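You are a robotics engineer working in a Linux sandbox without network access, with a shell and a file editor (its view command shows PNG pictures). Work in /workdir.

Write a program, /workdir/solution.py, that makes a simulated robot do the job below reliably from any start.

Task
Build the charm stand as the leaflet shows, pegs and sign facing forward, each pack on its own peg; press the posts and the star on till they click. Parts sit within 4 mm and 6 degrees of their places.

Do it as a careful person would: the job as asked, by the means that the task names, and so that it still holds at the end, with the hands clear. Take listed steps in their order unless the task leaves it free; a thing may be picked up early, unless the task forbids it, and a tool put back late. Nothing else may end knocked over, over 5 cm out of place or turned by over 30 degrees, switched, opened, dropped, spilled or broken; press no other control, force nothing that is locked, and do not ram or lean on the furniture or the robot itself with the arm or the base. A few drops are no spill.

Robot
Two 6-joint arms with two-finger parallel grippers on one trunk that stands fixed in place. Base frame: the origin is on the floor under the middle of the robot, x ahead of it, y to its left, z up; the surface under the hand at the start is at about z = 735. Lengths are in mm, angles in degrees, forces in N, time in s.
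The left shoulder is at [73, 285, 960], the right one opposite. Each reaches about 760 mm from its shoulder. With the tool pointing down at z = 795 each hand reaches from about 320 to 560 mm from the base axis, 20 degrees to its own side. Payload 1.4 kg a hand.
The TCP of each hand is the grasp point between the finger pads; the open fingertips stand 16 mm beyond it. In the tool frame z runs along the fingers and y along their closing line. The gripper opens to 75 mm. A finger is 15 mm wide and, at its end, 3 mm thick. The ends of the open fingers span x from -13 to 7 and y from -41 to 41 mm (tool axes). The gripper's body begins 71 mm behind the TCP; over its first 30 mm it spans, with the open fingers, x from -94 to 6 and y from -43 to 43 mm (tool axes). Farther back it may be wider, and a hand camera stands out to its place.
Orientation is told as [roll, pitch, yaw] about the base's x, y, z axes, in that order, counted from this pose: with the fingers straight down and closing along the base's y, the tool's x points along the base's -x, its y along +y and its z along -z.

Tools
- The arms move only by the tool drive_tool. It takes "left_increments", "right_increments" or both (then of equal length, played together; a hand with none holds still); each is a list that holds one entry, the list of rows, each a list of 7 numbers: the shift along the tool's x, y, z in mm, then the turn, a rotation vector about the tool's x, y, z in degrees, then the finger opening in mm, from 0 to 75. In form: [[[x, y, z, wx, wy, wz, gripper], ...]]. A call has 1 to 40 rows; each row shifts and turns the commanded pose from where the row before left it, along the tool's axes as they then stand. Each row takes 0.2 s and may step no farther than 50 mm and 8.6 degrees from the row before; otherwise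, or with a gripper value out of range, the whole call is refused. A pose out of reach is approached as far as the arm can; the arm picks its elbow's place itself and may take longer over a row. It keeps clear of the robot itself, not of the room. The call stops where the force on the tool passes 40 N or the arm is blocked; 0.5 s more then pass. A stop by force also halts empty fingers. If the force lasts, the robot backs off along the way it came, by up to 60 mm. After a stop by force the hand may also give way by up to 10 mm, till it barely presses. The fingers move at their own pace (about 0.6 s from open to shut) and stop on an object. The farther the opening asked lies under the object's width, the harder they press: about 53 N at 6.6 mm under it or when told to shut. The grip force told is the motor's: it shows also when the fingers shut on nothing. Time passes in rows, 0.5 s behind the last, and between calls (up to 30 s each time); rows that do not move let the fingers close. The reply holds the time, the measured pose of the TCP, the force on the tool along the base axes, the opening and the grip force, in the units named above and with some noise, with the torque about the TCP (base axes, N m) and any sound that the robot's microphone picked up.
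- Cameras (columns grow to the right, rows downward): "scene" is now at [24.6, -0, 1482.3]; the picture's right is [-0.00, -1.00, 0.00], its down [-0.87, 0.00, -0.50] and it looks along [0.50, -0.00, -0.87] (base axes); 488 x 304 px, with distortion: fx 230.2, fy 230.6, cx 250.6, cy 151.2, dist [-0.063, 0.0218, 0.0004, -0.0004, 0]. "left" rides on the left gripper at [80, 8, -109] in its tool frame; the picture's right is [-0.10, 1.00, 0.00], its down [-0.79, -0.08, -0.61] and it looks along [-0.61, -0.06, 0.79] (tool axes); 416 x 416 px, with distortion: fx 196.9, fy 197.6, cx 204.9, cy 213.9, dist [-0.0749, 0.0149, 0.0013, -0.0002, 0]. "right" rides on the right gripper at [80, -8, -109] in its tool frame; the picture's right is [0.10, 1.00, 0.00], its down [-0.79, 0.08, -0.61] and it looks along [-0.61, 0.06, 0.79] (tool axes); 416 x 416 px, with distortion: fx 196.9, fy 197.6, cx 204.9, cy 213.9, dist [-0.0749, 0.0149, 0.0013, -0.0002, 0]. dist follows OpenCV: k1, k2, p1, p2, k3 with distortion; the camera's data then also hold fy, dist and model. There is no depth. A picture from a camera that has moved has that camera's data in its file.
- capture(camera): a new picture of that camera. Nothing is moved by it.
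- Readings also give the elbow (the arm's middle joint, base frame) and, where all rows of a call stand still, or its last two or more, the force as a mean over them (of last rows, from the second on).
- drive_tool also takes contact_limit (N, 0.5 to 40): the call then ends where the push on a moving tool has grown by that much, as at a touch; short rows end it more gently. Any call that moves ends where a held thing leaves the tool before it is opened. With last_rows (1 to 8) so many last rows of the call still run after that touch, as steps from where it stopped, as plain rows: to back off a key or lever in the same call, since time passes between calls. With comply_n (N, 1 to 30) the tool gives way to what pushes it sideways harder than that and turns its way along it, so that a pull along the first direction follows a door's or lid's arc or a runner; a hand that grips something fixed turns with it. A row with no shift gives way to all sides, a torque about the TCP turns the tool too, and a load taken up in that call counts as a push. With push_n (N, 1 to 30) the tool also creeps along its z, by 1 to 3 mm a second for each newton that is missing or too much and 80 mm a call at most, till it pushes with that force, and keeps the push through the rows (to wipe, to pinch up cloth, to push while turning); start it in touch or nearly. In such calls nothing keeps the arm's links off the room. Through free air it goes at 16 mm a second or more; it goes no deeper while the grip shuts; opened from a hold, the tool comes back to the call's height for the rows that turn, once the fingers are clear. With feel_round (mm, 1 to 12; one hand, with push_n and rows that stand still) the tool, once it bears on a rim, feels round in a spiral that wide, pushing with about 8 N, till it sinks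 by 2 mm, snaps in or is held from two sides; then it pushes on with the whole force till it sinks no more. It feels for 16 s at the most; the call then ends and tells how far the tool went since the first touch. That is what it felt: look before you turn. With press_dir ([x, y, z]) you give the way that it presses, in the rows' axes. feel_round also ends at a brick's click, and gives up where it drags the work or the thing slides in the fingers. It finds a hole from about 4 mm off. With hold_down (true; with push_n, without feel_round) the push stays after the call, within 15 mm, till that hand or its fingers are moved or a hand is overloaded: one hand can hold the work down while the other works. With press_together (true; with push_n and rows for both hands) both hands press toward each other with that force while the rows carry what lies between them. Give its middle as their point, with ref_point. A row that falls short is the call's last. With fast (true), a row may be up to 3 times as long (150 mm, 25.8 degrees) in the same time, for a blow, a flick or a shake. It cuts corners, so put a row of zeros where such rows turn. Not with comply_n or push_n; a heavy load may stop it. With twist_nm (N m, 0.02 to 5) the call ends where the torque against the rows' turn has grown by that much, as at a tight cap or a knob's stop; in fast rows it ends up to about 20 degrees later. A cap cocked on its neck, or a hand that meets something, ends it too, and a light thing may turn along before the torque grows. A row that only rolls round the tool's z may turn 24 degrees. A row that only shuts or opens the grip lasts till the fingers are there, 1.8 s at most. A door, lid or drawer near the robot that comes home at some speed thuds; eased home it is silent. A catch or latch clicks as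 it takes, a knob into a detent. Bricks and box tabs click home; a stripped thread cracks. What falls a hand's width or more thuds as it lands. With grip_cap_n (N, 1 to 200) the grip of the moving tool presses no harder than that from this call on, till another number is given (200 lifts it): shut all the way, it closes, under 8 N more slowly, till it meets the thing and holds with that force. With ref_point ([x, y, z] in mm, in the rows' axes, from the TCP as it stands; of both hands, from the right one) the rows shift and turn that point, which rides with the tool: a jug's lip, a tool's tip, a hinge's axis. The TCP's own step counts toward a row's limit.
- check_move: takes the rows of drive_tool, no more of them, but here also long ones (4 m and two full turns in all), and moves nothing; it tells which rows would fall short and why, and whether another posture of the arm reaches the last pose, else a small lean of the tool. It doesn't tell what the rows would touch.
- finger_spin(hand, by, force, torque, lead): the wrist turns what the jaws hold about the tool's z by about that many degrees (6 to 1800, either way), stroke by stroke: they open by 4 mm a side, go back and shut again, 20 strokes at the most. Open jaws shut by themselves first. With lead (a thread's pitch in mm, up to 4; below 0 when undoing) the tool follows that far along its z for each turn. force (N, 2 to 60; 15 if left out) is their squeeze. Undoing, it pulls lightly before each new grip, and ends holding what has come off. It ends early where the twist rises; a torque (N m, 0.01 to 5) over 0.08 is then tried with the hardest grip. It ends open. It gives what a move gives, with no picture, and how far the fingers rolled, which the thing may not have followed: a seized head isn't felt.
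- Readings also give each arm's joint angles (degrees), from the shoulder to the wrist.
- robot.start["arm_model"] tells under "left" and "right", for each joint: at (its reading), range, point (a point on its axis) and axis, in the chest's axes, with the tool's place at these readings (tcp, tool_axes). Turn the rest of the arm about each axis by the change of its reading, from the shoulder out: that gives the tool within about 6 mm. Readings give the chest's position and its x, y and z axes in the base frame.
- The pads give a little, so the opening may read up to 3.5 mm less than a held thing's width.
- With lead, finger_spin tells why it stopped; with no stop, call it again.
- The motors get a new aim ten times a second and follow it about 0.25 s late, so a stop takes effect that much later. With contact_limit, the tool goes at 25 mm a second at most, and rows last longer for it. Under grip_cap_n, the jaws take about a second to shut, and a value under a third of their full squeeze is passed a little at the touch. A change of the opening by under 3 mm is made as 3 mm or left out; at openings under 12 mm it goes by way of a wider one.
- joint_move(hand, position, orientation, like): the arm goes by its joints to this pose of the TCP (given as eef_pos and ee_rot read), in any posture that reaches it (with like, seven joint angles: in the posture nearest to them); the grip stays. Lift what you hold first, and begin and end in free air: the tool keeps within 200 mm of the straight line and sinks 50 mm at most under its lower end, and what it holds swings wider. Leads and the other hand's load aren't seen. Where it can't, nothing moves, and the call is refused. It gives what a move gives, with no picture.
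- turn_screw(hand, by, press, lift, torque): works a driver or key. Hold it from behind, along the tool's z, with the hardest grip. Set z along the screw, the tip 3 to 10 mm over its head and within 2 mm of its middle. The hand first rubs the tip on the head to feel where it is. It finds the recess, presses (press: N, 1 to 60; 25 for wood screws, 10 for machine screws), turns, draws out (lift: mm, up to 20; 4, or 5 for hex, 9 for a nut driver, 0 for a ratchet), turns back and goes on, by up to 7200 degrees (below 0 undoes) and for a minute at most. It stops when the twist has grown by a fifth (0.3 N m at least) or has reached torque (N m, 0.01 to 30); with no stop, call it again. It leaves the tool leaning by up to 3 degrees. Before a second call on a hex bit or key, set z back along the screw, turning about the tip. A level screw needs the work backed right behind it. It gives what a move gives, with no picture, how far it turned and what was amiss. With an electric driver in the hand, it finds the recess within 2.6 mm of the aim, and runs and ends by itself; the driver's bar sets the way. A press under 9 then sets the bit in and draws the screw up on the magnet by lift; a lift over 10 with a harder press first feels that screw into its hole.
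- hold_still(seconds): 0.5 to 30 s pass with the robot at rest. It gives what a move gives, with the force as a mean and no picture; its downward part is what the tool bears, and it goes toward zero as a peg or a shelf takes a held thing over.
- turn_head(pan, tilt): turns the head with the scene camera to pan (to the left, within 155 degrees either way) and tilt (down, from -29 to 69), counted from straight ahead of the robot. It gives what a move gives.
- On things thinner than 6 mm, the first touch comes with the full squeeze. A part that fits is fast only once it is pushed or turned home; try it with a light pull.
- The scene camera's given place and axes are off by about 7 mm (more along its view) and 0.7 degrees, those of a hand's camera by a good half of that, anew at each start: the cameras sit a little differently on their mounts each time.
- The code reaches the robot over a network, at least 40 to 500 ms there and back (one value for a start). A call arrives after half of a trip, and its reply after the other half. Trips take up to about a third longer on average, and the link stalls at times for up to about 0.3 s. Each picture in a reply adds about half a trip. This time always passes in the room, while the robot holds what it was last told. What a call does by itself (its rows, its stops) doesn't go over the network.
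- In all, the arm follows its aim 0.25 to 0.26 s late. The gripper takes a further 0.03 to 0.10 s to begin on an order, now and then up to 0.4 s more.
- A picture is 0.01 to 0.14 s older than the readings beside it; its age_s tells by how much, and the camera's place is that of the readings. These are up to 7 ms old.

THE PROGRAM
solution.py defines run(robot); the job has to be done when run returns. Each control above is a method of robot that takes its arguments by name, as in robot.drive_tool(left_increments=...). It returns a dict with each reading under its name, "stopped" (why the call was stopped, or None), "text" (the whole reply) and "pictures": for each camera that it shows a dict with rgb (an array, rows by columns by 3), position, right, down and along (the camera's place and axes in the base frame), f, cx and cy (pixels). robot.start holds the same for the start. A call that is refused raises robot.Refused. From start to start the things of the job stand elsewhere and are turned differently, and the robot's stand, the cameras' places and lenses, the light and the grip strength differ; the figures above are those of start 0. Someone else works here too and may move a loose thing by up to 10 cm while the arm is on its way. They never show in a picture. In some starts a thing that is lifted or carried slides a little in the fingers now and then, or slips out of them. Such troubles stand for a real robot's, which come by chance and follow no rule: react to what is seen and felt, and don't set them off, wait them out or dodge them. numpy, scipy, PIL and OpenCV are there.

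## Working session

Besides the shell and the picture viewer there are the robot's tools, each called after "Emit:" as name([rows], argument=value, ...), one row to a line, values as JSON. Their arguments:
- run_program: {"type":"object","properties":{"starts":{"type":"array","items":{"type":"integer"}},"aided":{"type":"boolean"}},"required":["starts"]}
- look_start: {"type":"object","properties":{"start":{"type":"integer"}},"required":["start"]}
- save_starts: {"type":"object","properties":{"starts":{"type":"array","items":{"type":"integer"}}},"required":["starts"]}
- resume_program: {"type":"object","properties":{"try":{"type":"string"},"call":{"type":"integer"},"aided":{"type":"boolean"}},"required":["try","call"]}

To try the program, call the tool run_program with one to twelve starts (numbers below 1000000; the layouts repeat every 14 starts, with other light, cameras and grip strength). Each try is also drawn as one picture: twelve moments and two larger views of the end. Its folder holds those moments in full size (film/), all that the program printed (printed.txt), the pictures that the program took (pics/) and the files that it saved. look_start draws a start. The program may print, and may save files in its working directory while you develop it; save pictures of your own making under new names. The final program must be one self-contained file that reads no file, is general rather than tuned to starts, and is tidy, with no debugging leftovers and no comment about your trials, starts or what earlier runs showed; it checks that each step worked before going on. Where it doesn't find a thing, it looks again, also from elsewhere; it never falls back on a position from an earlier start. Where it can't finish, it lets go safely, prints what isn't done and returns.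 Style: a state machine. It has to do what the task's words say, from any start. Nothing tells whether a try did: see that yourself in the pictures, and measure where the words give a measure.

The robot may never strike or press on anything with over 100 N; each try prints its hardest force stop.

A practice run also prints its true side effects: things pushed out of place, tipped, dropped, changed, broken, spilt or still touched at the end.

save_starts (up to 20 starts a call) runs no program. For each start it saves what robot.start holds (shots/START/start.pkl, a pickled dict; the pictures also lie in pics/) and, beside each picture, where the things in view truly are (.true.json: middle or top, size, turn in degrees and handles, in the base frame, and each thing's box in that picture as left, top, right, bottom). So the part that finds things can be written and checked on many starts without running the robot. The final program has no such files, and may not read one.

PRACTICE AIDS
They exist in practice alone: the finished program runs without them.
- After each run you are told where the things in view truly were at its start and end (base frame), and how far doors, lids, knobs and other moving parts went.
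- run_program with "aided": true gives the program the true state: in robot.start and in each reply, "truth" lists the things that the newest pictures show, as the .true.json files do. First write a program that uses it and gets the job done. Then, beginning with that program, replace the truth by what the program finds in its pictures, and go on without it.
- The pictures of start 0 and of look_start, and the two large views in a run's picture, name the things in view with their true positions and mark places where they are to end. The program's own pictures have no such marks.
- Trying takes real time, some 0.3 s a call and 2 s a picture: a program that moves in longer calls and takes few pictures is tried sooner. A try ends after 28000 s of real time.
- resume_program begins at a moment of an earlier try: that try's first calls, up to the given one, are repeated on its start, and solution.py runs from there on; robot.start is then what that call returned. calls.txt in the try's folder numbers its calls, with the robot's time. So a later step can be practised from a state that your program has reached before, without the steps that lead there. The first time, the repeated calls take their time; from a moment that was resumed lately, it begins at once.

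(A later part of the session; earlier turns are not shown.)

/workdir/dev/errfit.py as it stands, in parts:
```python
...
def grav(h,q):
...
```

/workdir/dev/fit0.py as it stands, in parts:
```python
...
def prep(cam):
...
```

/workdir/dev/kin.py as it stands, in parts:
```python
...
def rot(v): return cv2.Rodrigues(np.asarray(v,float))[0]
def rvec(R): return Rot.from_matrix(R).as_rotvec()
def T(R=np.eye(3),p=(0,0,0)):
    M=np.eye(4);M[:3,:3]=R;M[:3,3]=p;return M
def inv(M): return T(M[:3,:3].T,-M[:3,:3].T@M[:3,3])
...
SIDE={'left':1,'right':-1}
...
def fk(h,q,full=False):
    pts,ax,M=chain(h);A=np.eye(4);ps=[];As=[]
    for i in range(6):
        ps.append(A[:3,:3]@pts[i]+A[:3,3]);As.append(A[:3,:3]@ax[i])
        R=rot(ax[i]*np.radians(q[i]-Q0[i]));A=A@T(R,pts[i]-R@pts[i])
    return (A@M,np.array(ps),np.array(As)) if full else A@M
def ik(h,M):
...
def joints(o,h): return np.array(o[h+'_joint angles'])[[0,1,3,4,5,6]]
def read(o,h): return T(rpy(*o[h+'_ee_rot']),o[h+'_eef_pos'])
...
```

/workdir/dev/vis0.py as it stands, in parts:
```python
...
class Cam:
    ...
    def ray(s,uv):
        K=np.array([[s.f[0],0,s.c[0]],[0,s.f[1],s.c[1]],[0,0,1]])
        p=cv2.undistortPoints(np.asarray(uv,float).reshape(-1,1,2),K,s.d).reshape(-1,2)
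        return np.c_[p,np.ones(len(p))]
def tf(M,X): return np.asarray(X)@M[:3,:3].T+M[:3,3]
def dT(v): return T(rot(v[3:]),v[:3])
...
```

```bash
cd /workdir; python3 -c "
import pickle,json,cv2,numpy as np
L=[o for o in pickle.load(open('runs/006_start0/log.pkl','rb')) if 'cam' in o]
ims=[cv2.resize(np.clip((L[i]['pictures']['left']['rgb'][::-1,::-1,::-1][60:260,60:360]/255.)**.6*255,0,255).astype(np.uint8),None,fx=3,fy=3,interpolation=cv2.INTER_CUBIC) for i in [5,6,7,8]]
cv2.imwrite('tmp/a.png',np.vstack([np.hstack(ims[:2]),np.hstack(ims[2:])]))
import glob
for s in [4,5,8]:
  for c in ['scene','left','right']:
    for t in json.load(open(f'shots/{s}/pics/000_{c}.true.json'))['things']:
      if t['name']=='paint': print(s,t)
"; grep -l leaf -r runs/*/*.txt runs/*/*.json shots/*/pics/*.true.json 2>/dev/null | head; ls runs/007_start0
```

```text
4 {'name': 'paint', 'centre': [268.0, -799.0, 762.0], 'size': [43.0, 43.0, 54.0], 'yaw': -90.0, 'tilt': 0, 'foot_top_z': [735.0, 789.0]}
4 {'name': 'paint', 'centre': [268.0, -799.0, 762.0], 'size': [43.0, 43.0, 54.0], 'yaw': -90.0, 'tilt': 0, 'foot_top_z': [735.0, 789.0]}
4 {'name': 'paint', 'centre': [268.0, -799.0, 762.0], 'size': [43.0, 43.0, 54.0], 'yaw': -90.0, 'tilt': 0, 'foot_top_z': [735.0, 789.0], 'box': [-5, 118, 44, 153]}
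5 {'name': 'paint', 'centre': [318.0, -849.0, 762.0], 'size': [43.0, 43.0, 54.0], 'yaw': -90.0, 'tilt': 0, 'foot_top_z': [735.0, 789.0], 'box': [495, 181, 501, 190]}
5 {'name': 'paint', 'centre': [318.0, -849.0, 762.0], 'size': [43.0, 43.0, 54.0], 'yaw': -90.0, 'tilt': 0, 'foot_top_z': [735.0, 789.0]}
5 {'name': 'paint', 'centre': [318.0, -849.0, 762.0], 'size': [43.0, 43.0, 54.0], 'yaw': -90.0, 'tilt': 0, 'foot_top_z': [735.0, 789.0], 'box': [15, 170, 54, 202]}
8 {'name': 'paint', 'centre': [318.0, -849.0, 762.0], 'size': [43.0, 43.0, 54.0], 'yaw': -90.0, 'tilt': 0, 'foot_top_z': [735.0, 789.0]}
8 {'name': 'paint', 'centre': [318.0, -849.0, 762.0], 'size': [43.0, 43.0, 54.0], 'yaw': -90.0, 'tilt': 0, 'foot_top_z': [735.0, 789.0]}
8 {'name': 'paint', 'centre': [318.0, -849.0, 762.0], 'size': [43.0, 43.0, 54.0], 'yaw': -90.0, 'tilt': 0, 'foot_top_z': [735.0, 789.0], 'box': [16, 155, 63, 193]}
runs/003_start0/printed.txt
shots/26/pics/000_left.true.json
shots/26/pics/000_right.true.json
shots/26/pics/000_scene.true.json
calls.txt
film
film.png
log.pkl
out.txt
pics
printed.txt
solution.py
```

View /workdir/tmp/a.png

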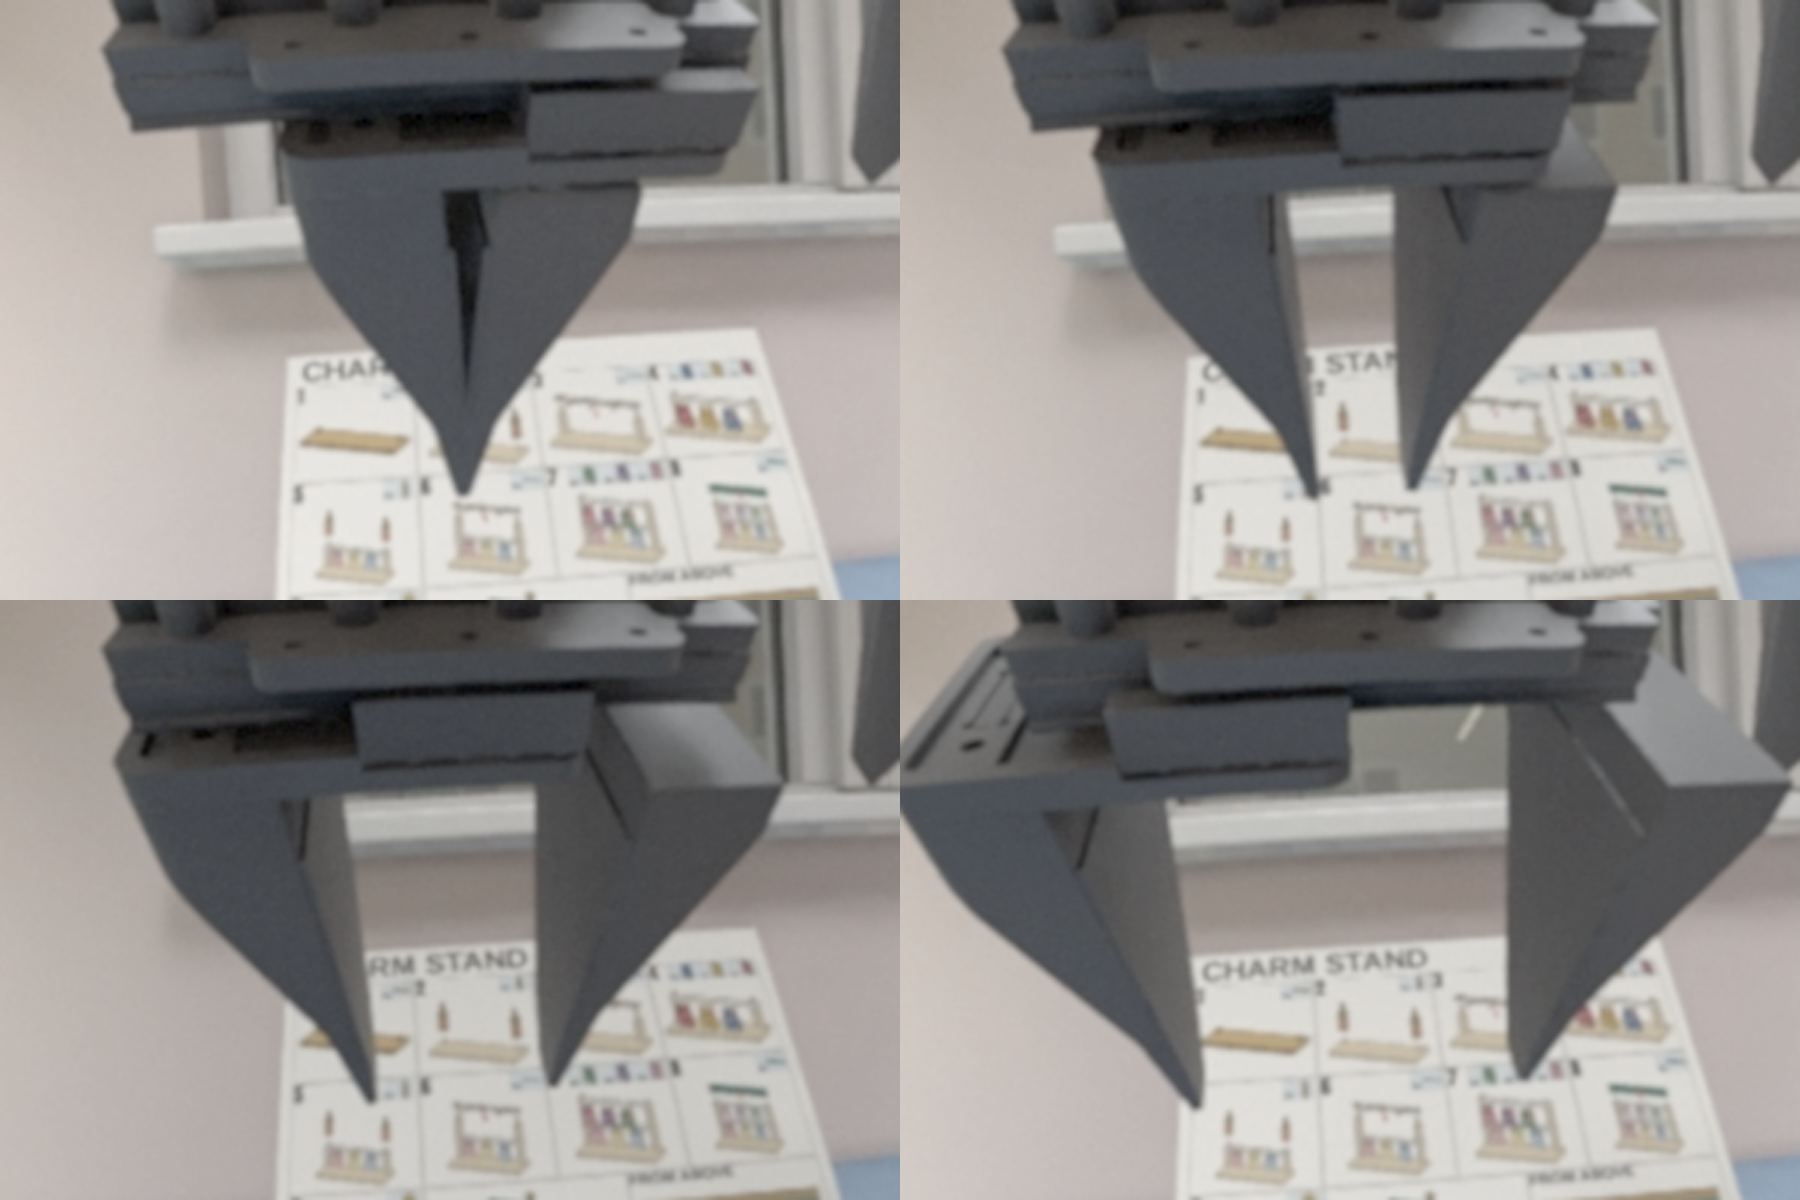

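```bash
cd /workdir; grep -i leaf runs/003_start0/printed.txt | cut -c1-400; python3 -c "
import json
for s in [12,26]:
  seen={}
  for c in ['scene','left','right']:
    for t in json.load(open(f'shots/{s}/pics/000_{c}.true.json'))['things']: seen[t['name'],tuple(t['centre'])]=t
  print(s,[(k[0],t['centre'],t['yaw'], t['size'] if 'leaf' in k[0] else '') for k,t in sorted(seen.items())])
import cv2,numpy as np
ims=[cv2.imread(f'shots/{s}/pics/000_scene.png') for s in [12,26,2,4,5,7,8,13,9]]
cv2.imwrite('tmp/a.png',cv2.resize(np.vstack([np.hstack(ims[i:i+3]) for i in (0,3,6)]),None,fx=1.25,fy=1.25))
"
```

```text
{'stopped': None, 'text': "right hand would fall short: row 1 (row 1: the arm can't take that pose from this posture; short by 290.0 mm and 0.0 degrees; no clear posture reaches the last pose from here)", 'right hand would fall short': "row 1 (row 1: the arm can't take that pose from this posture; short by 290.0 mm and 0.0 degrees; no clear posture reaches the last pose from here)", 'truth': [{'na
12 [('blue bear pack', [502.0, -479.0, 768.0], -102.0, ''), ('green heart pack', [299.0, -480.0, 768.0], -74.0, ''), ('header sign', [654.0, 190.0, 757.0], -60.0, ''), ('peg rail', [398.0, 228.0, 742.0], -85.0, ''), ('peg rail', [526.0, 212.0, 742.0], -89.0, ''), ('pink heart pack', [310.0, -352.0, 768.0], -58.0, ''), ('purple heart pack', [469.0, -412.0, 768.0], -83.0, ''), ('red bear pack', [455.0, -310.0, 768.0], -69.0, ''), ('square post', [541.0, -244.0, 782.0], -98.0, ''), ('square post', [550.0, -403.0, 782.0], -120.0, ''), ('square post', [552.0, -291.0, 782.0], -112.0, ''), ('square post', [621.0, -462.0, 782.0], -95.0, ''), ('stand foot', [433.0, -100.0, 751.0], -90.0, ''), ('star topper', [557.0, -85.0, 754.0], -104.0, ''), ('yellow bear pack', [333.0, -213.0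, 768.0], -55.0, '')]
26 [('blue bear pack', [502.0, -479.0, 768.0], -102.0, ''), ('green heart pack', [299.0, -480.0, 768.0], -74.0, ''), ('header sign', [654.0, 190.0, 757.0], -60.0, ''), ('leaflet', [725.0, -177.0, 868.0], -98.0, [420.0, 193.0, 265.0]), ('peg rail', [398.0, 228.0, 742.0], -85.0, ''), ('peg rail', [526.0, 212.0, 742.0], -89.0, ''), ('pink heart pack', [310.0, -352.0, 768.0], -58.0, ''), ('purple heart pack', [469.0, -412.0, 768.0], -83.0, ''), ('red bear pack', [455.0, -310.0, 768.0], -69.0, ''), ('square post', [541.0, -244.0, 782.0], -98.0, ''), ('square post', [550.0, -403.0, 782.0], -120.0, ''), ('square post', [552.0, -291.0, 782.0], -112.0, ''), ('stand foot', [433.0, -100.0, 751.0], -90.0, ''), ('star topper', [557.0, -85.0, 754.0], -104.0, ''), ('yellow bear pack', [333.0, -213.0, 768.0], -55.0, '')]
```

View /workdir/tmp/a.png

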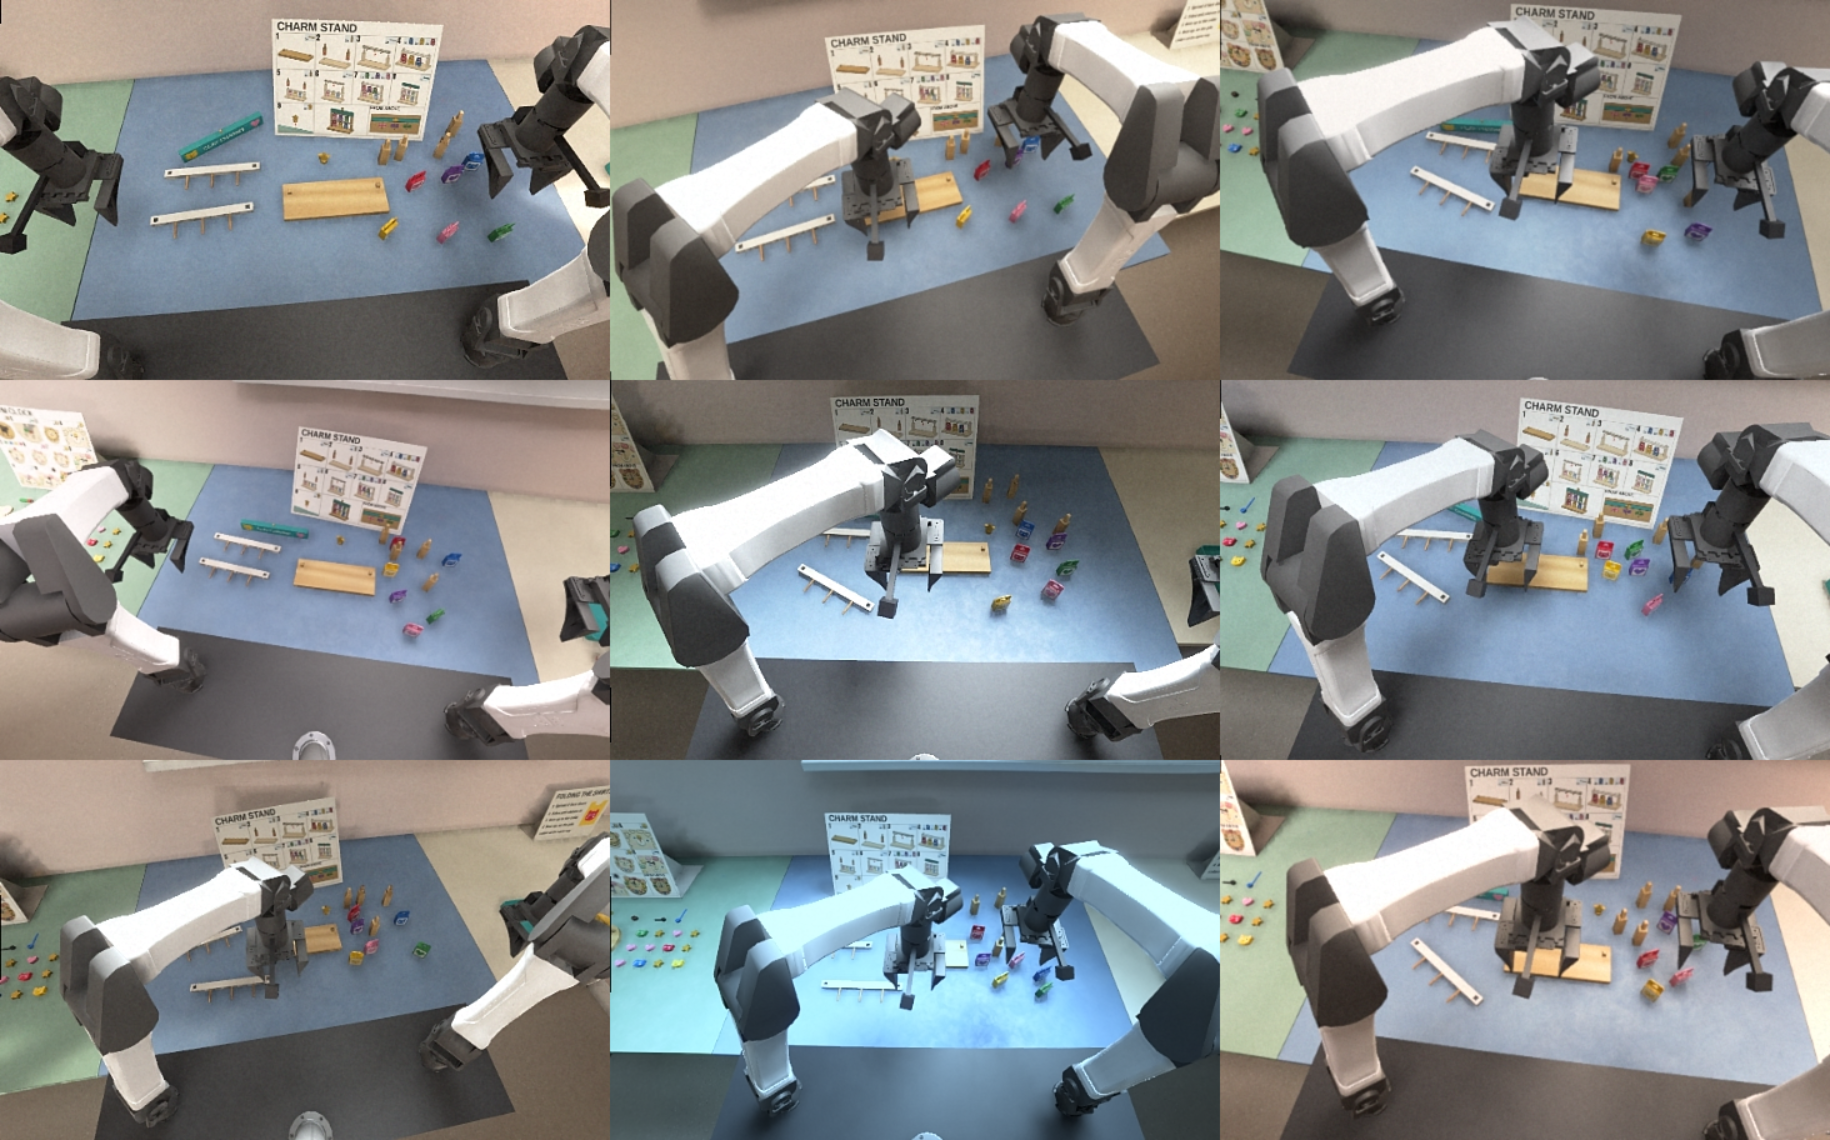

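```bash
cd /workdir; cat > tmp/fing.py <<'E'
import sys;sys.path.insert(0,'/workdir/dev')
from fit0 import *
L=[o for o in pickle.load(open('runs/006_start0/log.pkl','rb')) if 'cam' in o]
cams=[Cam(L[i]['pictures']['left']) for i in (5,6,7,8)]
Mt=inv(read(L[8]['at'],'left'))@cams[3].T
print(Mt)
def px(p): return 415-((np.array(p)+.5)/3-.5+60)
def tri(p0,p75,s):
    A=[];b=[]
    for p,w in((p0,0),(p75,75)):
        d=Mt[:3,:3]@cams[0].ray(px(p))[0];d/=np.linalg.norm(d);Pm=np.eye(3)-np.outer(d,d);A.append(Pm);b.append(Pm@(Mt[:3,3]-[0,s*w/2,0]))
    return np.linalg.lstsq(np.vstack(A),np.hstack(b),rcond=None)[0]
print(tri((463,495),(297,510),1),tri((463,495),(620,478),-1))
print(tri((437,422),(243,445),1),tri((492,422),(660,410),-1))
print(tri((310,265),(55,290),1),tri((632,237),(860,235),-1))
# nominal mounts over starts
for h in SIDE:
    Ms=[]
    for s in range(34):
        o=pickle.load(open(f'shots/{s}/start.pkl','rb'));M=inv(read(o,h))@Cam(o['pictures'][h]).T;Ms.append(np.r_[M[:3,3],np.degrees(rvec(M[:3,:3]))])
    print(h,np.mean(Ms,0),np.std(Ms,0))
E
python3 tmp/fing.py
```

```text
[[  -0.1    -0.79   -0.61   79.04]
 [   1.     -0.07   -0.06    7.05]
 [   0.     -0.61    0.79 -109.65]
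 [   0.      0.      0.      1.  ]]
[10.44 -2.56  6.16] [ 8.58 -2.74  8.08]
[  9.4    2.77 -19.01] [ 2.19 -9.43 -9.52]
[  7.29  20.59 -56.08] [  7.45 -26.94 -57.91]
left [  80.36    7.9  -110.02  -28.45  -31.39   91.76] [0.53 0.65 0.19 0.07 0.06 0.07]
right [  80.31   -7.66 -108.62  -30.56  -27.74   81.1 ] [0.83 0.7  0.24 0.06 0.06 0.06]
```

```bash
cd /workdir; cat > tmp/fing2.py <<'E'
import sys;sys.path.insert(0,'/workdir/dev')
from fit0 import *
for run in ['005_start0','005_start3','005_start13']:
  L=[o for o in pickle.load(open(f'runs/{run}/log.pkl','rb')) if 'cam' in o]
  for h in SIDE:
    Ms=[];Ns=[]
    for o in L:
        if o['cam']==h:
            M=inv(read(o['at'],h))@Cam(o['pictures'][h]).T;Ms.append(np.r_[M[:3,3],np.degrees(rvec(M[:3,:3]))])
            M=inv(fk(h,joints(o['at'],h)))@read(o['at'],h);Ns.append(np.r_[M[:3,3],np.degrees(rvec(M[:3,:3]))])
    print(run,h,np.mean(Ms,0),np.std(Ms,0),'| fk vs read',np.mean(Ns,0),np.std(Ns,0))
print({k:v for k,v in L[-1]['pictures'][L[-1]['cam']].items() if k!='rgb'})
print(L[-1]['at']['text'])
E
python3 tmp/fing2.py
```

```text
005_start0 left [  79.27    7.4  -109.78  -28.44  -31.47   91.72] [0.5  0.45 0.32 0.07 0.05 0.06] | fk vs read [-0.03  0.   -0.   -0.01 -0.01 -0.01] [0.23 0.23 0.19 0.05 0.05 0.04]
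005_start0 right [  80.91   -8.68 -108.89  -30.46  -27.75   81.05] [0.59 0.31 0.42 0.05 0.08 0.04] | fk vs read [-0.07  0.01 -0.03  0.01 -0.02 -0.01] [0.29 0.25 0.18 0.04 0.05 0.05]
005_start3 left [  80.08    7.28 -109.9   -28.47  -31.38   91.78] [0.46 0.23 0.21 0.04 0.04 0.04] | fk vs read [-0.01  0.05 -0.06 -0.   -0.01 -0.01] [0.26 0.28 0.28 0.05 0.04 0.06]
005_start3 right [  81.     -7.57 -109.07  -30.57  -27.77   81.09] [0.24 0.48 0.29 0.03 0.05 0.03] | fk vs read [-0.03 -0.01 -0.03 -0.02 -0.01  0.  ] [0.21 0.24 0.21 0.05 0.05 0.04]
005_start13 left [  79.99    7.21 -110.04  -28.4   -31.35   91.7 ] [0.6  0.26 0.32 0.05 0.06 0.03] | fk vs read [-0.01 -0.02  0.01 -0.   -0.   -0.01] [0.29 0.25 0.26 0.04 0.05 0.06]
005_start13 right [  81.17   -7.7  -108.97  -30.53  -27.64   81.09] [0.22 0.62 0.33 0.06 0.04 0.04] | fk vs read [-0.04 -0.02 -0.02  0.   -0.01 -0.01] [0.27 0.19 0.25 0.05 0.05 0.04]
{'position': array([ 207.4, -267.7, 1025. ]), 'right': array([ 0.17,  0.98, -0.05]), 'down': array([ 0.72, -0.09,  0.69]), 'along': array([ 0.67, -0.15, -0.73]), 'f': 196.9, 'cx': 204.9, 'cy': 213.9, 'fy': 197.6, 'dist': array([-0.07,  0.01,  0.  , -0.  ,  0.  ]), 'model': 'radial', 'age_s': 0.106}
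time: 196.3
left_eef_pos: [230.1, 480.1, 958.7]
left_ee_rot: [-0.3, -0.2, 0.4]
left_wrist_force: [0.4, -1.1, -0.2]
left_mean force: [0.07, -0.02, -0.1]
left_ft_torque: [0.0, -0.01, -0.02]
left_gripper_width: 75.0
left_grip_force: 0.1
left_joint angles: [-40.3, 2.0, 0.0, 107.4, 70.7, 89.6, -39.9]
left_elbow: [82.1, 318.9, 1223.8]
right_eef_pos: [297.4, -287.7, 925.0]
right_ee_rot: [-2.2, -6.0, -15.2]
right_wrist_force: [0.0, 0.8, -1.3]
right_mean force: [0.38, -0.03, -1.08]
right_ft_torque: [0.02, -0.03, 0.01]
right_gripper_width: 75.0
right_grip_force: 0.0
right_joint angles: [2.5, -1.7, 0.0, 118.1, 58.6, 93.9, 17.7]
right_elbow: [72.1, -298.9, 1224.0]
right joints allow a turn about the tool's z of: [100.0, -140.0]
chest position: [-0.1, -0.2, 960.0]
chest axes: [[1.0, 0.0, 0.0], [0.0, 1.0, 0.0], [0.0, 0.0, 1.0]]
head pan, tilt: [1.2, 57.6]
```

```bash
cd /workdir; cat > tmp/fing3.py <<'E'
import sys;sys.path.insert(0,'/workdir/dev')
from fit0 import *
from scipy.optimize import least_squares
L=[o for o in pickle.load(open('runs/006_start0/log.pkl','rb')) if 'cam' in o]
NOM={'left':T(rot(np.radians([-28.45,-31.39,91.76])),[80.36,7.9,-110.0]),'right':T(rot(np.radians([-30.56,-27.74,81.1])),[80.31,-7.7,-108.8])}
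sets=[('left',[(Cam(L[i]['pictures']['left']),w) for i,w in zip((5,6,7,8),(0,20,40,75))])]
for s in range(1,34):
    o=pickle.load(open(f'shots/{s}/start.pkl','rb'))
    for h in SIDE: sets.append((h,[(Cam(o['pictures'][h]),o[h+'_gripper_width'])]))
for h,cs in sets:
    for c,w in cs: prep(c);c.block[:]=False
# outer polyline (4 vertices), inner polyline (3 vertices)
V0=np.array([[6.5,1.5,16],[6.5,8,-14],[6.5,24,-51],[6.5,24,-62],[0,0,16],[-13,0,1],[-60,2,-50]])
SV=np.array([[.3,1,.5],[.5,3,5],[.5,3,5],[.5,3,5],[3,.3,.5],[3,.5,5],[5,2,5]])
SEG=[(0,1,8),(1,2,12),(4,5,4),(5,6,10)]
def pts(V,w):
    X=[];Dd=[];sg=[]
    for s in(1,-1):
        W=(V+[0,w/2,0])*[1,s,1]
        for a,b,n in SEG:
            t=np.linspace(.15,.85,n)[:,None];X.append(W[a]+(W[b]-W[a])*t);Dd.append(np.tile((W[b]-W[a])/np.linalg.norm(W[b]-W[a]),(n,1)));sg+=[s*(1 if a<4 else -1)]*n
    return np.vstack(X),np.vstack(Dd),np.array(sg)
def proj(c,M,V,w):
    X,d,sg=pts(V,w);Mi=inv(M);u=c.proj(tf(Mi,X));t=c.proj(tf(Mi,X+d*.1))-u;t/=np.linalg.norm(t,axis=1)[:,None]
    return u,np.c_[t[:,1],-t[:,0]]*sg[:,None]
def meas(c,u,n,K):
    s=np.arange(-K-1,K+1.01,.25);p=u[:,None]+n[:,None]*s[None,:,None]
    pr=cv2.remap(c.img.mean(2),p[...,0].astype(np.float32),p[...,1].astype(np.float32),cv2.INTER_CUBIC)
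    g=(pr[:,6:]-pr[:,:-6]);lg=np.log(pr+4);gl=lg[:,6:]-lg[:,:-6];s=s[3:-3]
    return s,g,gl
V=V0.copy();mnt=np.zeros((len(sets),6));SM=np.array([3,3,3,.007,.007,.007])
u,n=proj(sets[0][1][3][0],NOM['left'],V,75);print(u[::9],n[::9])
sgn=1 if n[0]@(u[0]-u[:34].mean(0))>0 else -1
for it,K in enumerate([9,6,4,3,2,2,1.5,1.5]):
    obs=[]
    for i,(h,cs) in enumerate(sets):
        for c,w in cs:
            u,n=proj(c,NOM[h]@dT(mnt[i]),V,w);n=n*sgn;s,g,gl=meas(c,u,n,K)
            k=(gl if K>2.5 else g).argmax(1);r=np.arange(len(k));ok=(gl[r,k]>.5)&(k>0)&(k<len(s)-1)
            if w<10: ok&=np.tile(np.arange(34)<20,2)
            k=np.clip(k,1,len(s)-2);a,b,cc=g[r,k-1],g[r,k],g[r,k+1]
            off=s[k]+np.clip(.125*(a-cc)/np.minimum(a-2*b+cc,-1e-6),-.25,.25)
            obs.append((i,c,w,u+n*off[:,None],n,ok))
    for _ in range(3):
        N=21+6*len(sets);H=np.diag(1/np.r_[SV.ravel(),np.tile(SM,len(sets))]**2);bv=-H@np.r_[(V-V0).ravel(),mnt.ravel()];rs=[]
        for i,c,w,um,n,ok in obs:
            h=sets[i][0]
            f=lambda V,m:((proj(c,NOM[h]@dT(m),V,w)[0]-um)*n).sum(1)
            r=f(V,mnt[i]);J=np.array([(f(V+e.reshape(7,3)*.01,mnt[i])-r)/.01 for e in np.eye(21)]+[(f(V,mnt[i]+e*1e-4)-r)/1e-4 for e in np.eye(6)]).T
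            W=ok/(1+(r/(K/5))**2)/.3**2*(4 if i==0 else 1);ix=np.r_[:21,21+6*i:27+6*i];H[np.ix_(ix,ix)]+=J.T@(J*W[:,None]);bv[ix]-=J.T@(W*r);rs.append(np.where(ok,r,np.nan))
        d=np.linalg.solve(H,bv);V+=d[:21].reshape(7,3);mnt+=d[21:].reshape(-1,6)
    print(K,np.nanmedian(abs(np.array(rs)))*1.48,np.isfinite(rs).mean())
print(V);print(np.nanmedian(rs,0));
for h in SIDE:
    m=mnt[[i for i,s in enumerate(sets) if s[0]==h]]*[1,1,1,57.3,57.3,57.3];print(h,m.mean(0),m.std(0))
print(mnt[0]*[1,1,1,57.3,57.3,57.3])
ims=[]
for i,c,w,um,n,ok in obs[:6]:
    im=cv2.resize(np.ascontiguousarray(c.rgb[:,:,::-1]),None,fx=3,fy=3,interpolation=cv2.INTER_CUBIC)
    for p in proj(c,NOM[sets[i][0]]@dT(mnt[i]),V,w)[0]: cv2.circle(im,tuple(np.round((p+.5)*3-.5).astype(int).tolist()),1,(0,0,255),-1)
    ims.append(im[::-1,::-1][300:720,180:1080])
cv2.imwrite('tmp/a.png',np.vstack([np.hstack(ims[i:i+2]) for i in (0,2,4)]))
E
time python3 tmp/fing3.py
```

```text
[[259.87 187.49]
 [288.07 215.7 ]
 [320.35 240.92]
 [262.84 255.38]
 [146.32 201.48]
 [117.85 233.65]
 [156.61 204.1 ]
 [157.06 277.38]] [[ 0.74 -0.67]
 [ 0.61 -0.79]
 [ 0.62 -0.79]
 [-0.99  0.13]
 [-0.79 -0.61]
 [-0.69 -0.72]
 [ 1.   -0.01]
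 [ 1.   -0.01]]
9 0.23689670747118527 0.8951680672268908
6 0.19020065840683514 0.9163865546218487
4 0.1549213433876389 0.9157563025210084
3 0.13458192342739317 0.9149159663865546
2 0.124665916082023 0.9048319327731092
2 0.11738098781027169 0.8884453781512605
1.5 0.1121063338854815 0.9023109243697479
1.5 0.11384174315128764 0.8939075630252101
[[  6.4    2.61  16.04]
 [  6.64   7.41 -12.28]
 [  6.79  23.71 -51.75]
 [  6.5   24.   -62.  ]
 [ -3.79  -0.05  16.09]
 [-17.18  -0.18   0.39]
 [-62.34   3.08 -47.99]]
[-0.02 -0.   -0.01 -0.02 -0.01 -0.03 -0.01 -0.01 -0.02 -0.01 -0.03 -0.01 -0.   -0.01  0.01 -0.01 -0.02  0.01  0.   -0.01  0.02 -0.02 -0.03 -0.03 -0.03 -0.   -0.07 -0.05
  0.03 -0.01 -0.02 -0.01 -0.04 -0.05  0.02 -0.01  0.02  0.02  0.01  0.03  0.02  0.03  0.    0.01  0.01 -0.01  0.02  0.03  0.01 -0.    0.02  0.    0.    0.   -0.03 -0.01
  0.01  0.06  0.04  0.03  0.01 -0.03  0.    0.01  0.03  0.03  0.1   0.14]
left [ 0.13 -0.19  0.95  0.05  0.13  0.  ] [1.95 2.16 4.89 0.19 0.15 0.2 ]
right [ 0.11  0.23 -1.16 -0.06  0.15  0.08] [2.37 1.99 4.81 0.24 0.21 0.25]
[ 1.56 -0.11  5.13  0.28  0.19  0.24]/workdir/tmp/fing3.py:29: RuntimeWarning: invalid value encountered in log
  g=(pr[:,6:]-pr[:,:-6]);lg=np.log(pr+4);gl=lg[:,6:]-lg[:,:-6];s=s[3:-3]

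real	0m41.764s
user	0m33.460s
sys	0m3.880s
```

View /workdir/tmp/a.png

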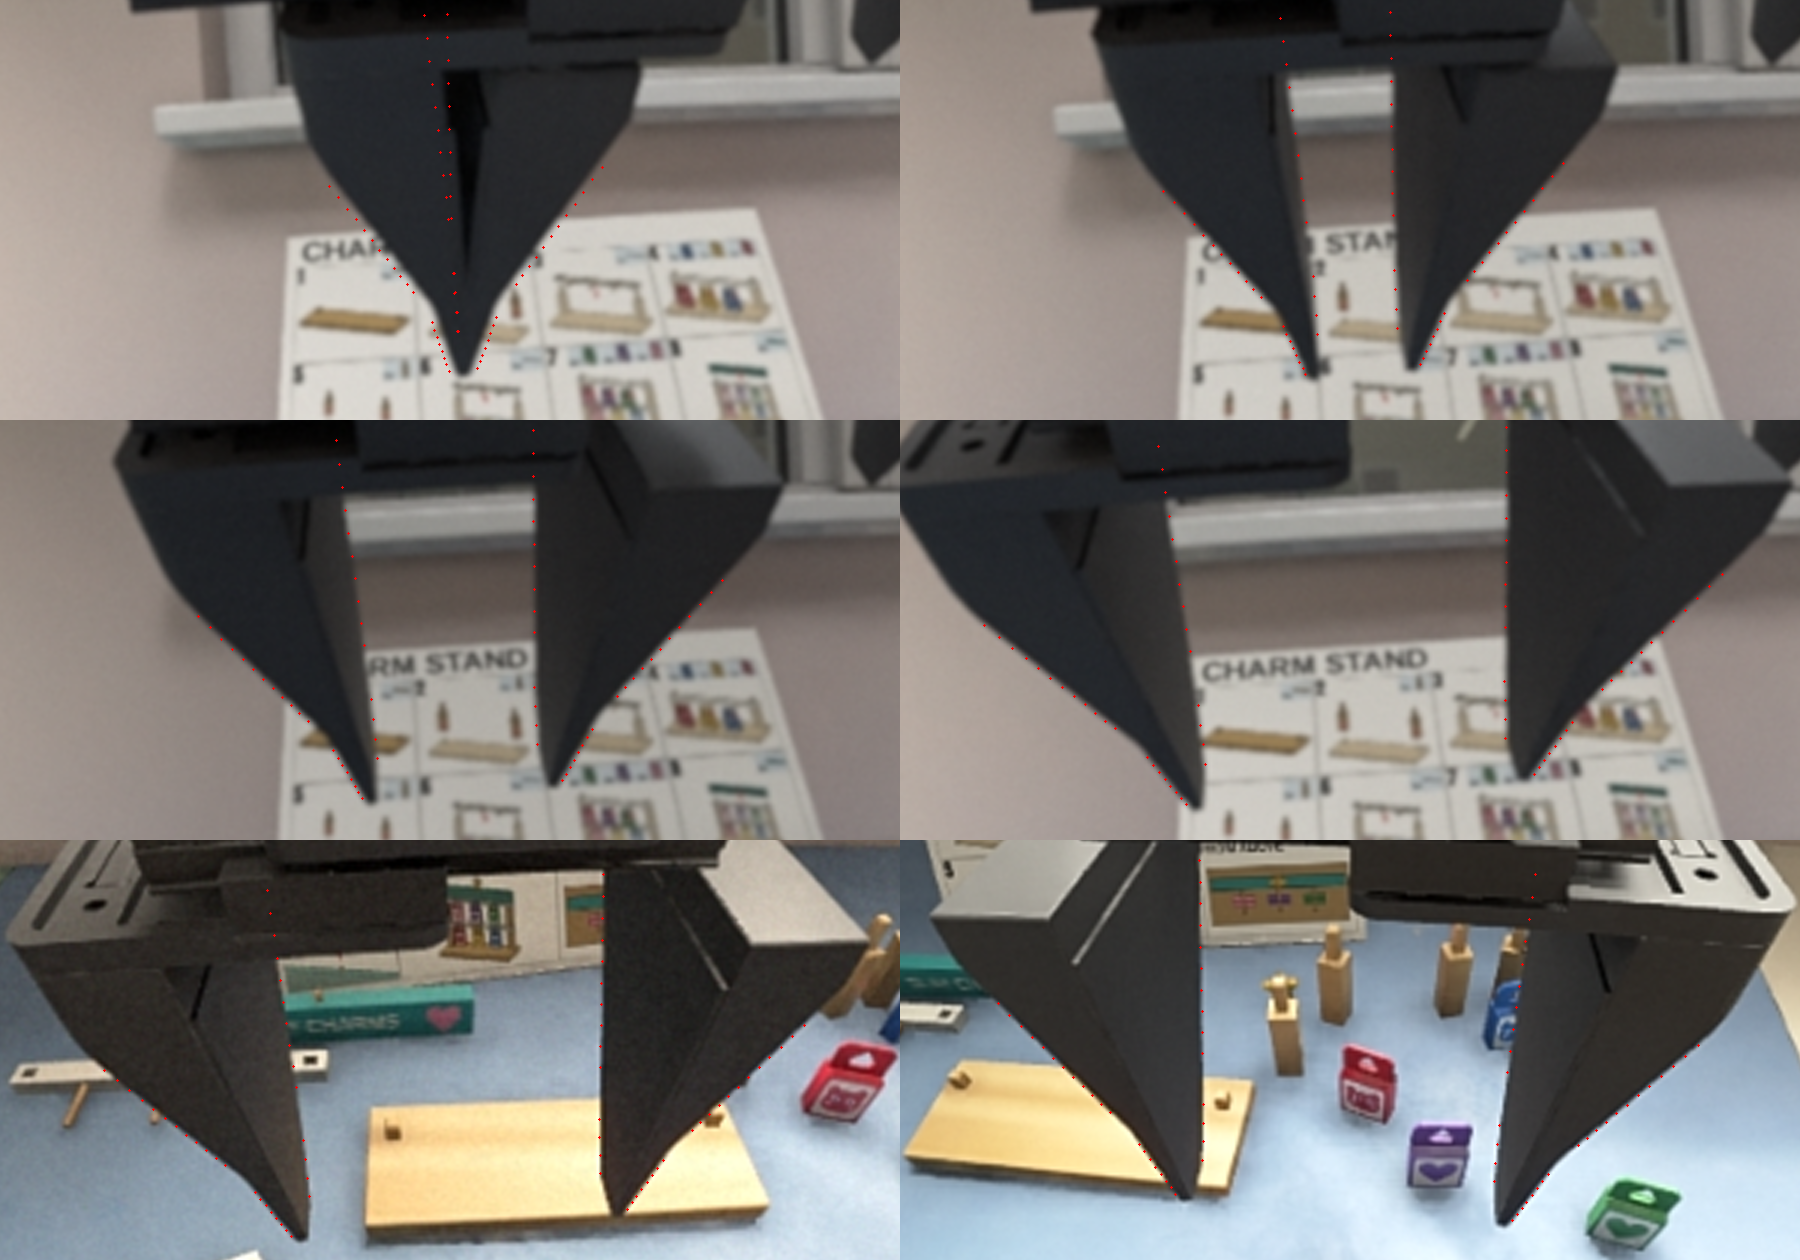

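```bash
cd /workdir
cat > tmp/play.py <<'E'
import sys;sys.path.insert(0,'/workdir/dev')
from errfit import *
np.set_printoptions(precision=3)
L=[o for o in pickle.load(open('runs/006_start0/log.pkl','rb')) if 'cam' in o]
for i in (5,6,7,8):
    p=L[i]['pictures']['left'];print(p['position'],p['right'].tolist(),L[i]['at']['left_eef_pos'],L[i]['at']['left_ee_rot'],(inv(read(L[i]['at'],'left'))@Cam(p).T)[:3,3])
np.set_printoptions(precision=2)
for run in ['005_start0','005_start3','005_start13']:
  L=pickle.load(open(f'runs/{run}/log.pkl','rb'))
  for h in SIDE:
    rows=[];prev=None;Y=[]
    for o in L:
        if 'rows' in o and o['rows'][0]==h and not o['stopped']:
            qc=ik(h,o['cmd'][h]);q=ik(h,read(o,h))
            if qc is None: prev=None;continue
            A=o['cmd'][h].copy();r=[x for x in o['rows'][1] if any(x[:6])][-1]
            qb=ik(h,A@inv(dT(np.r_[r[:3],np.radians(r[3:6])])))
            if qb is not None: rows.append((qc-q,qc-qb,grav(h,q)))
        if o.get('cam')==h:
            q=ik(h,read(o['at'],h));Y.append((np.r_[1,q[[0,1,2,3,4,5]]/57],(inv(read(o['at'],h))@Cam(o['pictures'][h]).T)[:3,3]))
    e,d,tau=np.array(rows).transpose(1,0,2);out=[]
    for j in range(6):
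        k=abs(d[:,j])>.4;F=np.c_[np.ones(k.sum()),np.sign(d[k,j]),tau[k,j]-tau[k,j].mean()];c=np.linalg.lstsq(F,e[k,j],rcond=None)[0]
        out.append('c%.2f b%.2f g%.2f sd%.2f|'%(*c,np.std(e[k,j]-F@c)))
    print(run[4:],h[0],*out)
    F=np.array([y[0] for y in Y]);y=np.array([y[1] for y in Y]);print('    cam-vs-read sd',y.std(0),'after posture fit',(y-F@np.linalg.lstsq(F,y,rcond=None)[0]).std(0))
E
python3 tmp/play.py
```

```text
[334.5  67.9 982.9] [0.0785, 0.9945, 0.0692] [467.7, 59.8, 960.4] [0.2, -44.6, -0.7] [  79.107    6.855 -109.587]
[334.4  67.6 982.7] [0.0791, 0.9944, 0.0694] [467.6, 59.5, 960.1] [0.2, -44.6, -0.7] [  79.037    6.855 -109.658]
[334.6  67.9 982.9] [0.0782, 0.9945, 0.0693] [467.8, 59.9, 960.3] [0.2, -44.6, -0.7] [  79.036    6.755 -109.657]
[334.5  67.6 982.6] [0.0788, 0.9944, 0.0695] [467.7, 59.5, 960.0] [0.3, -44.6, -0.7] [  79.037    7.046 -109.646]
start0 l c-0.07 b-0.01 g0.00 sd0.19| c0.11 b0.17 g0.07 sd0.19| c-0.25 b0.17 g0.20 sd0.37| c0.03 b0.58 g-0.25 sd0.32| c-0.08 b0.41 g-0.57 sd0.17| c-0.09 b0.46 g-45.88 sd0.19|
    cam-vs-read sd [0.5  0.45 0.32] after posture fit [0.18 0.19 0.19]
start0 r c0.02 b0.02 g0.00 sd0.20| c-0.06 b0.21 g-0.08 sd0.36| c0.07 b-0.04 g0.41 sd0.54| c-0.21 b0.24 g-0.70 sd0.32| c-0.05 b0.38 g-0.49 sd0.15| c-0.03 b0.44 g22.92 sd0.20|
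    cam-vs-read sd [0.59 0.31 0.42] after posture fit [0.17 0.2  0.14]
start3 l c-0.07 b-0.01 g0.00 sd0.16| c0.04 b0.20 g0.01 sd0.27| c-0.14 b0.11 g0.48 sd0.44| c-0.02 b0.49 g-0.25 sd0.41| c-0.05 b0.43 g-0.79 sd0.17| c-0.07 b0.60 g-42.82 sd0.19|
    cam-vs-read sd [0.46 0.23 0.21] after posture fit [0.2  0.19 0.15]
start3 r c-0.02 b0.05 g0.00 sd0.19| c-0.31 b0.29 g-0.05 sd0.31| c0.34 b-0.06 g0.58 sd0.52| c-0.42 b0.39 g-0.26 sd0.41| c-0.02 b0.45 g-0.53 sd0.16| c-0.05 b0.56 g0.28 sd0.26|
    cam-vs-read sd [0.24 0.48 0.29] after posture fit [0.23 0.17 0.19]
start13 l c-0.08 b-0.05 g0.00 sd0.10| c0.08 b0.19 g0.04 sd0.23| c-0.29 b0.18 g-0.04 sd0.37| c0.08 b0.53 g0.04 sd0.31| c-0.12 b0.39 g-0.68 sd0.16| c-0.14 b0.54 g1.05 sd0.17|
    cam-vs-read sd [0.6  0.26 0.32] after posture fit [0.27 0.2  0.2 ]
start13 r c0.02 b0.06 g0.00 sd0.12| c-0.25 b0.22 g-0.04 sd0.29| c0.26 b0.02 g0.27 sd0.44| c-0.34 b0.41 g-0.18 sd0.31| c-0.05 b0.49 g-0.67 sd0.18| c-0.06 b0.48 g2.76 sd0.16|
    cam-vs-read sd [0.22 0.62 0.33] after posture fit [0.18 0.18 0.14]
```

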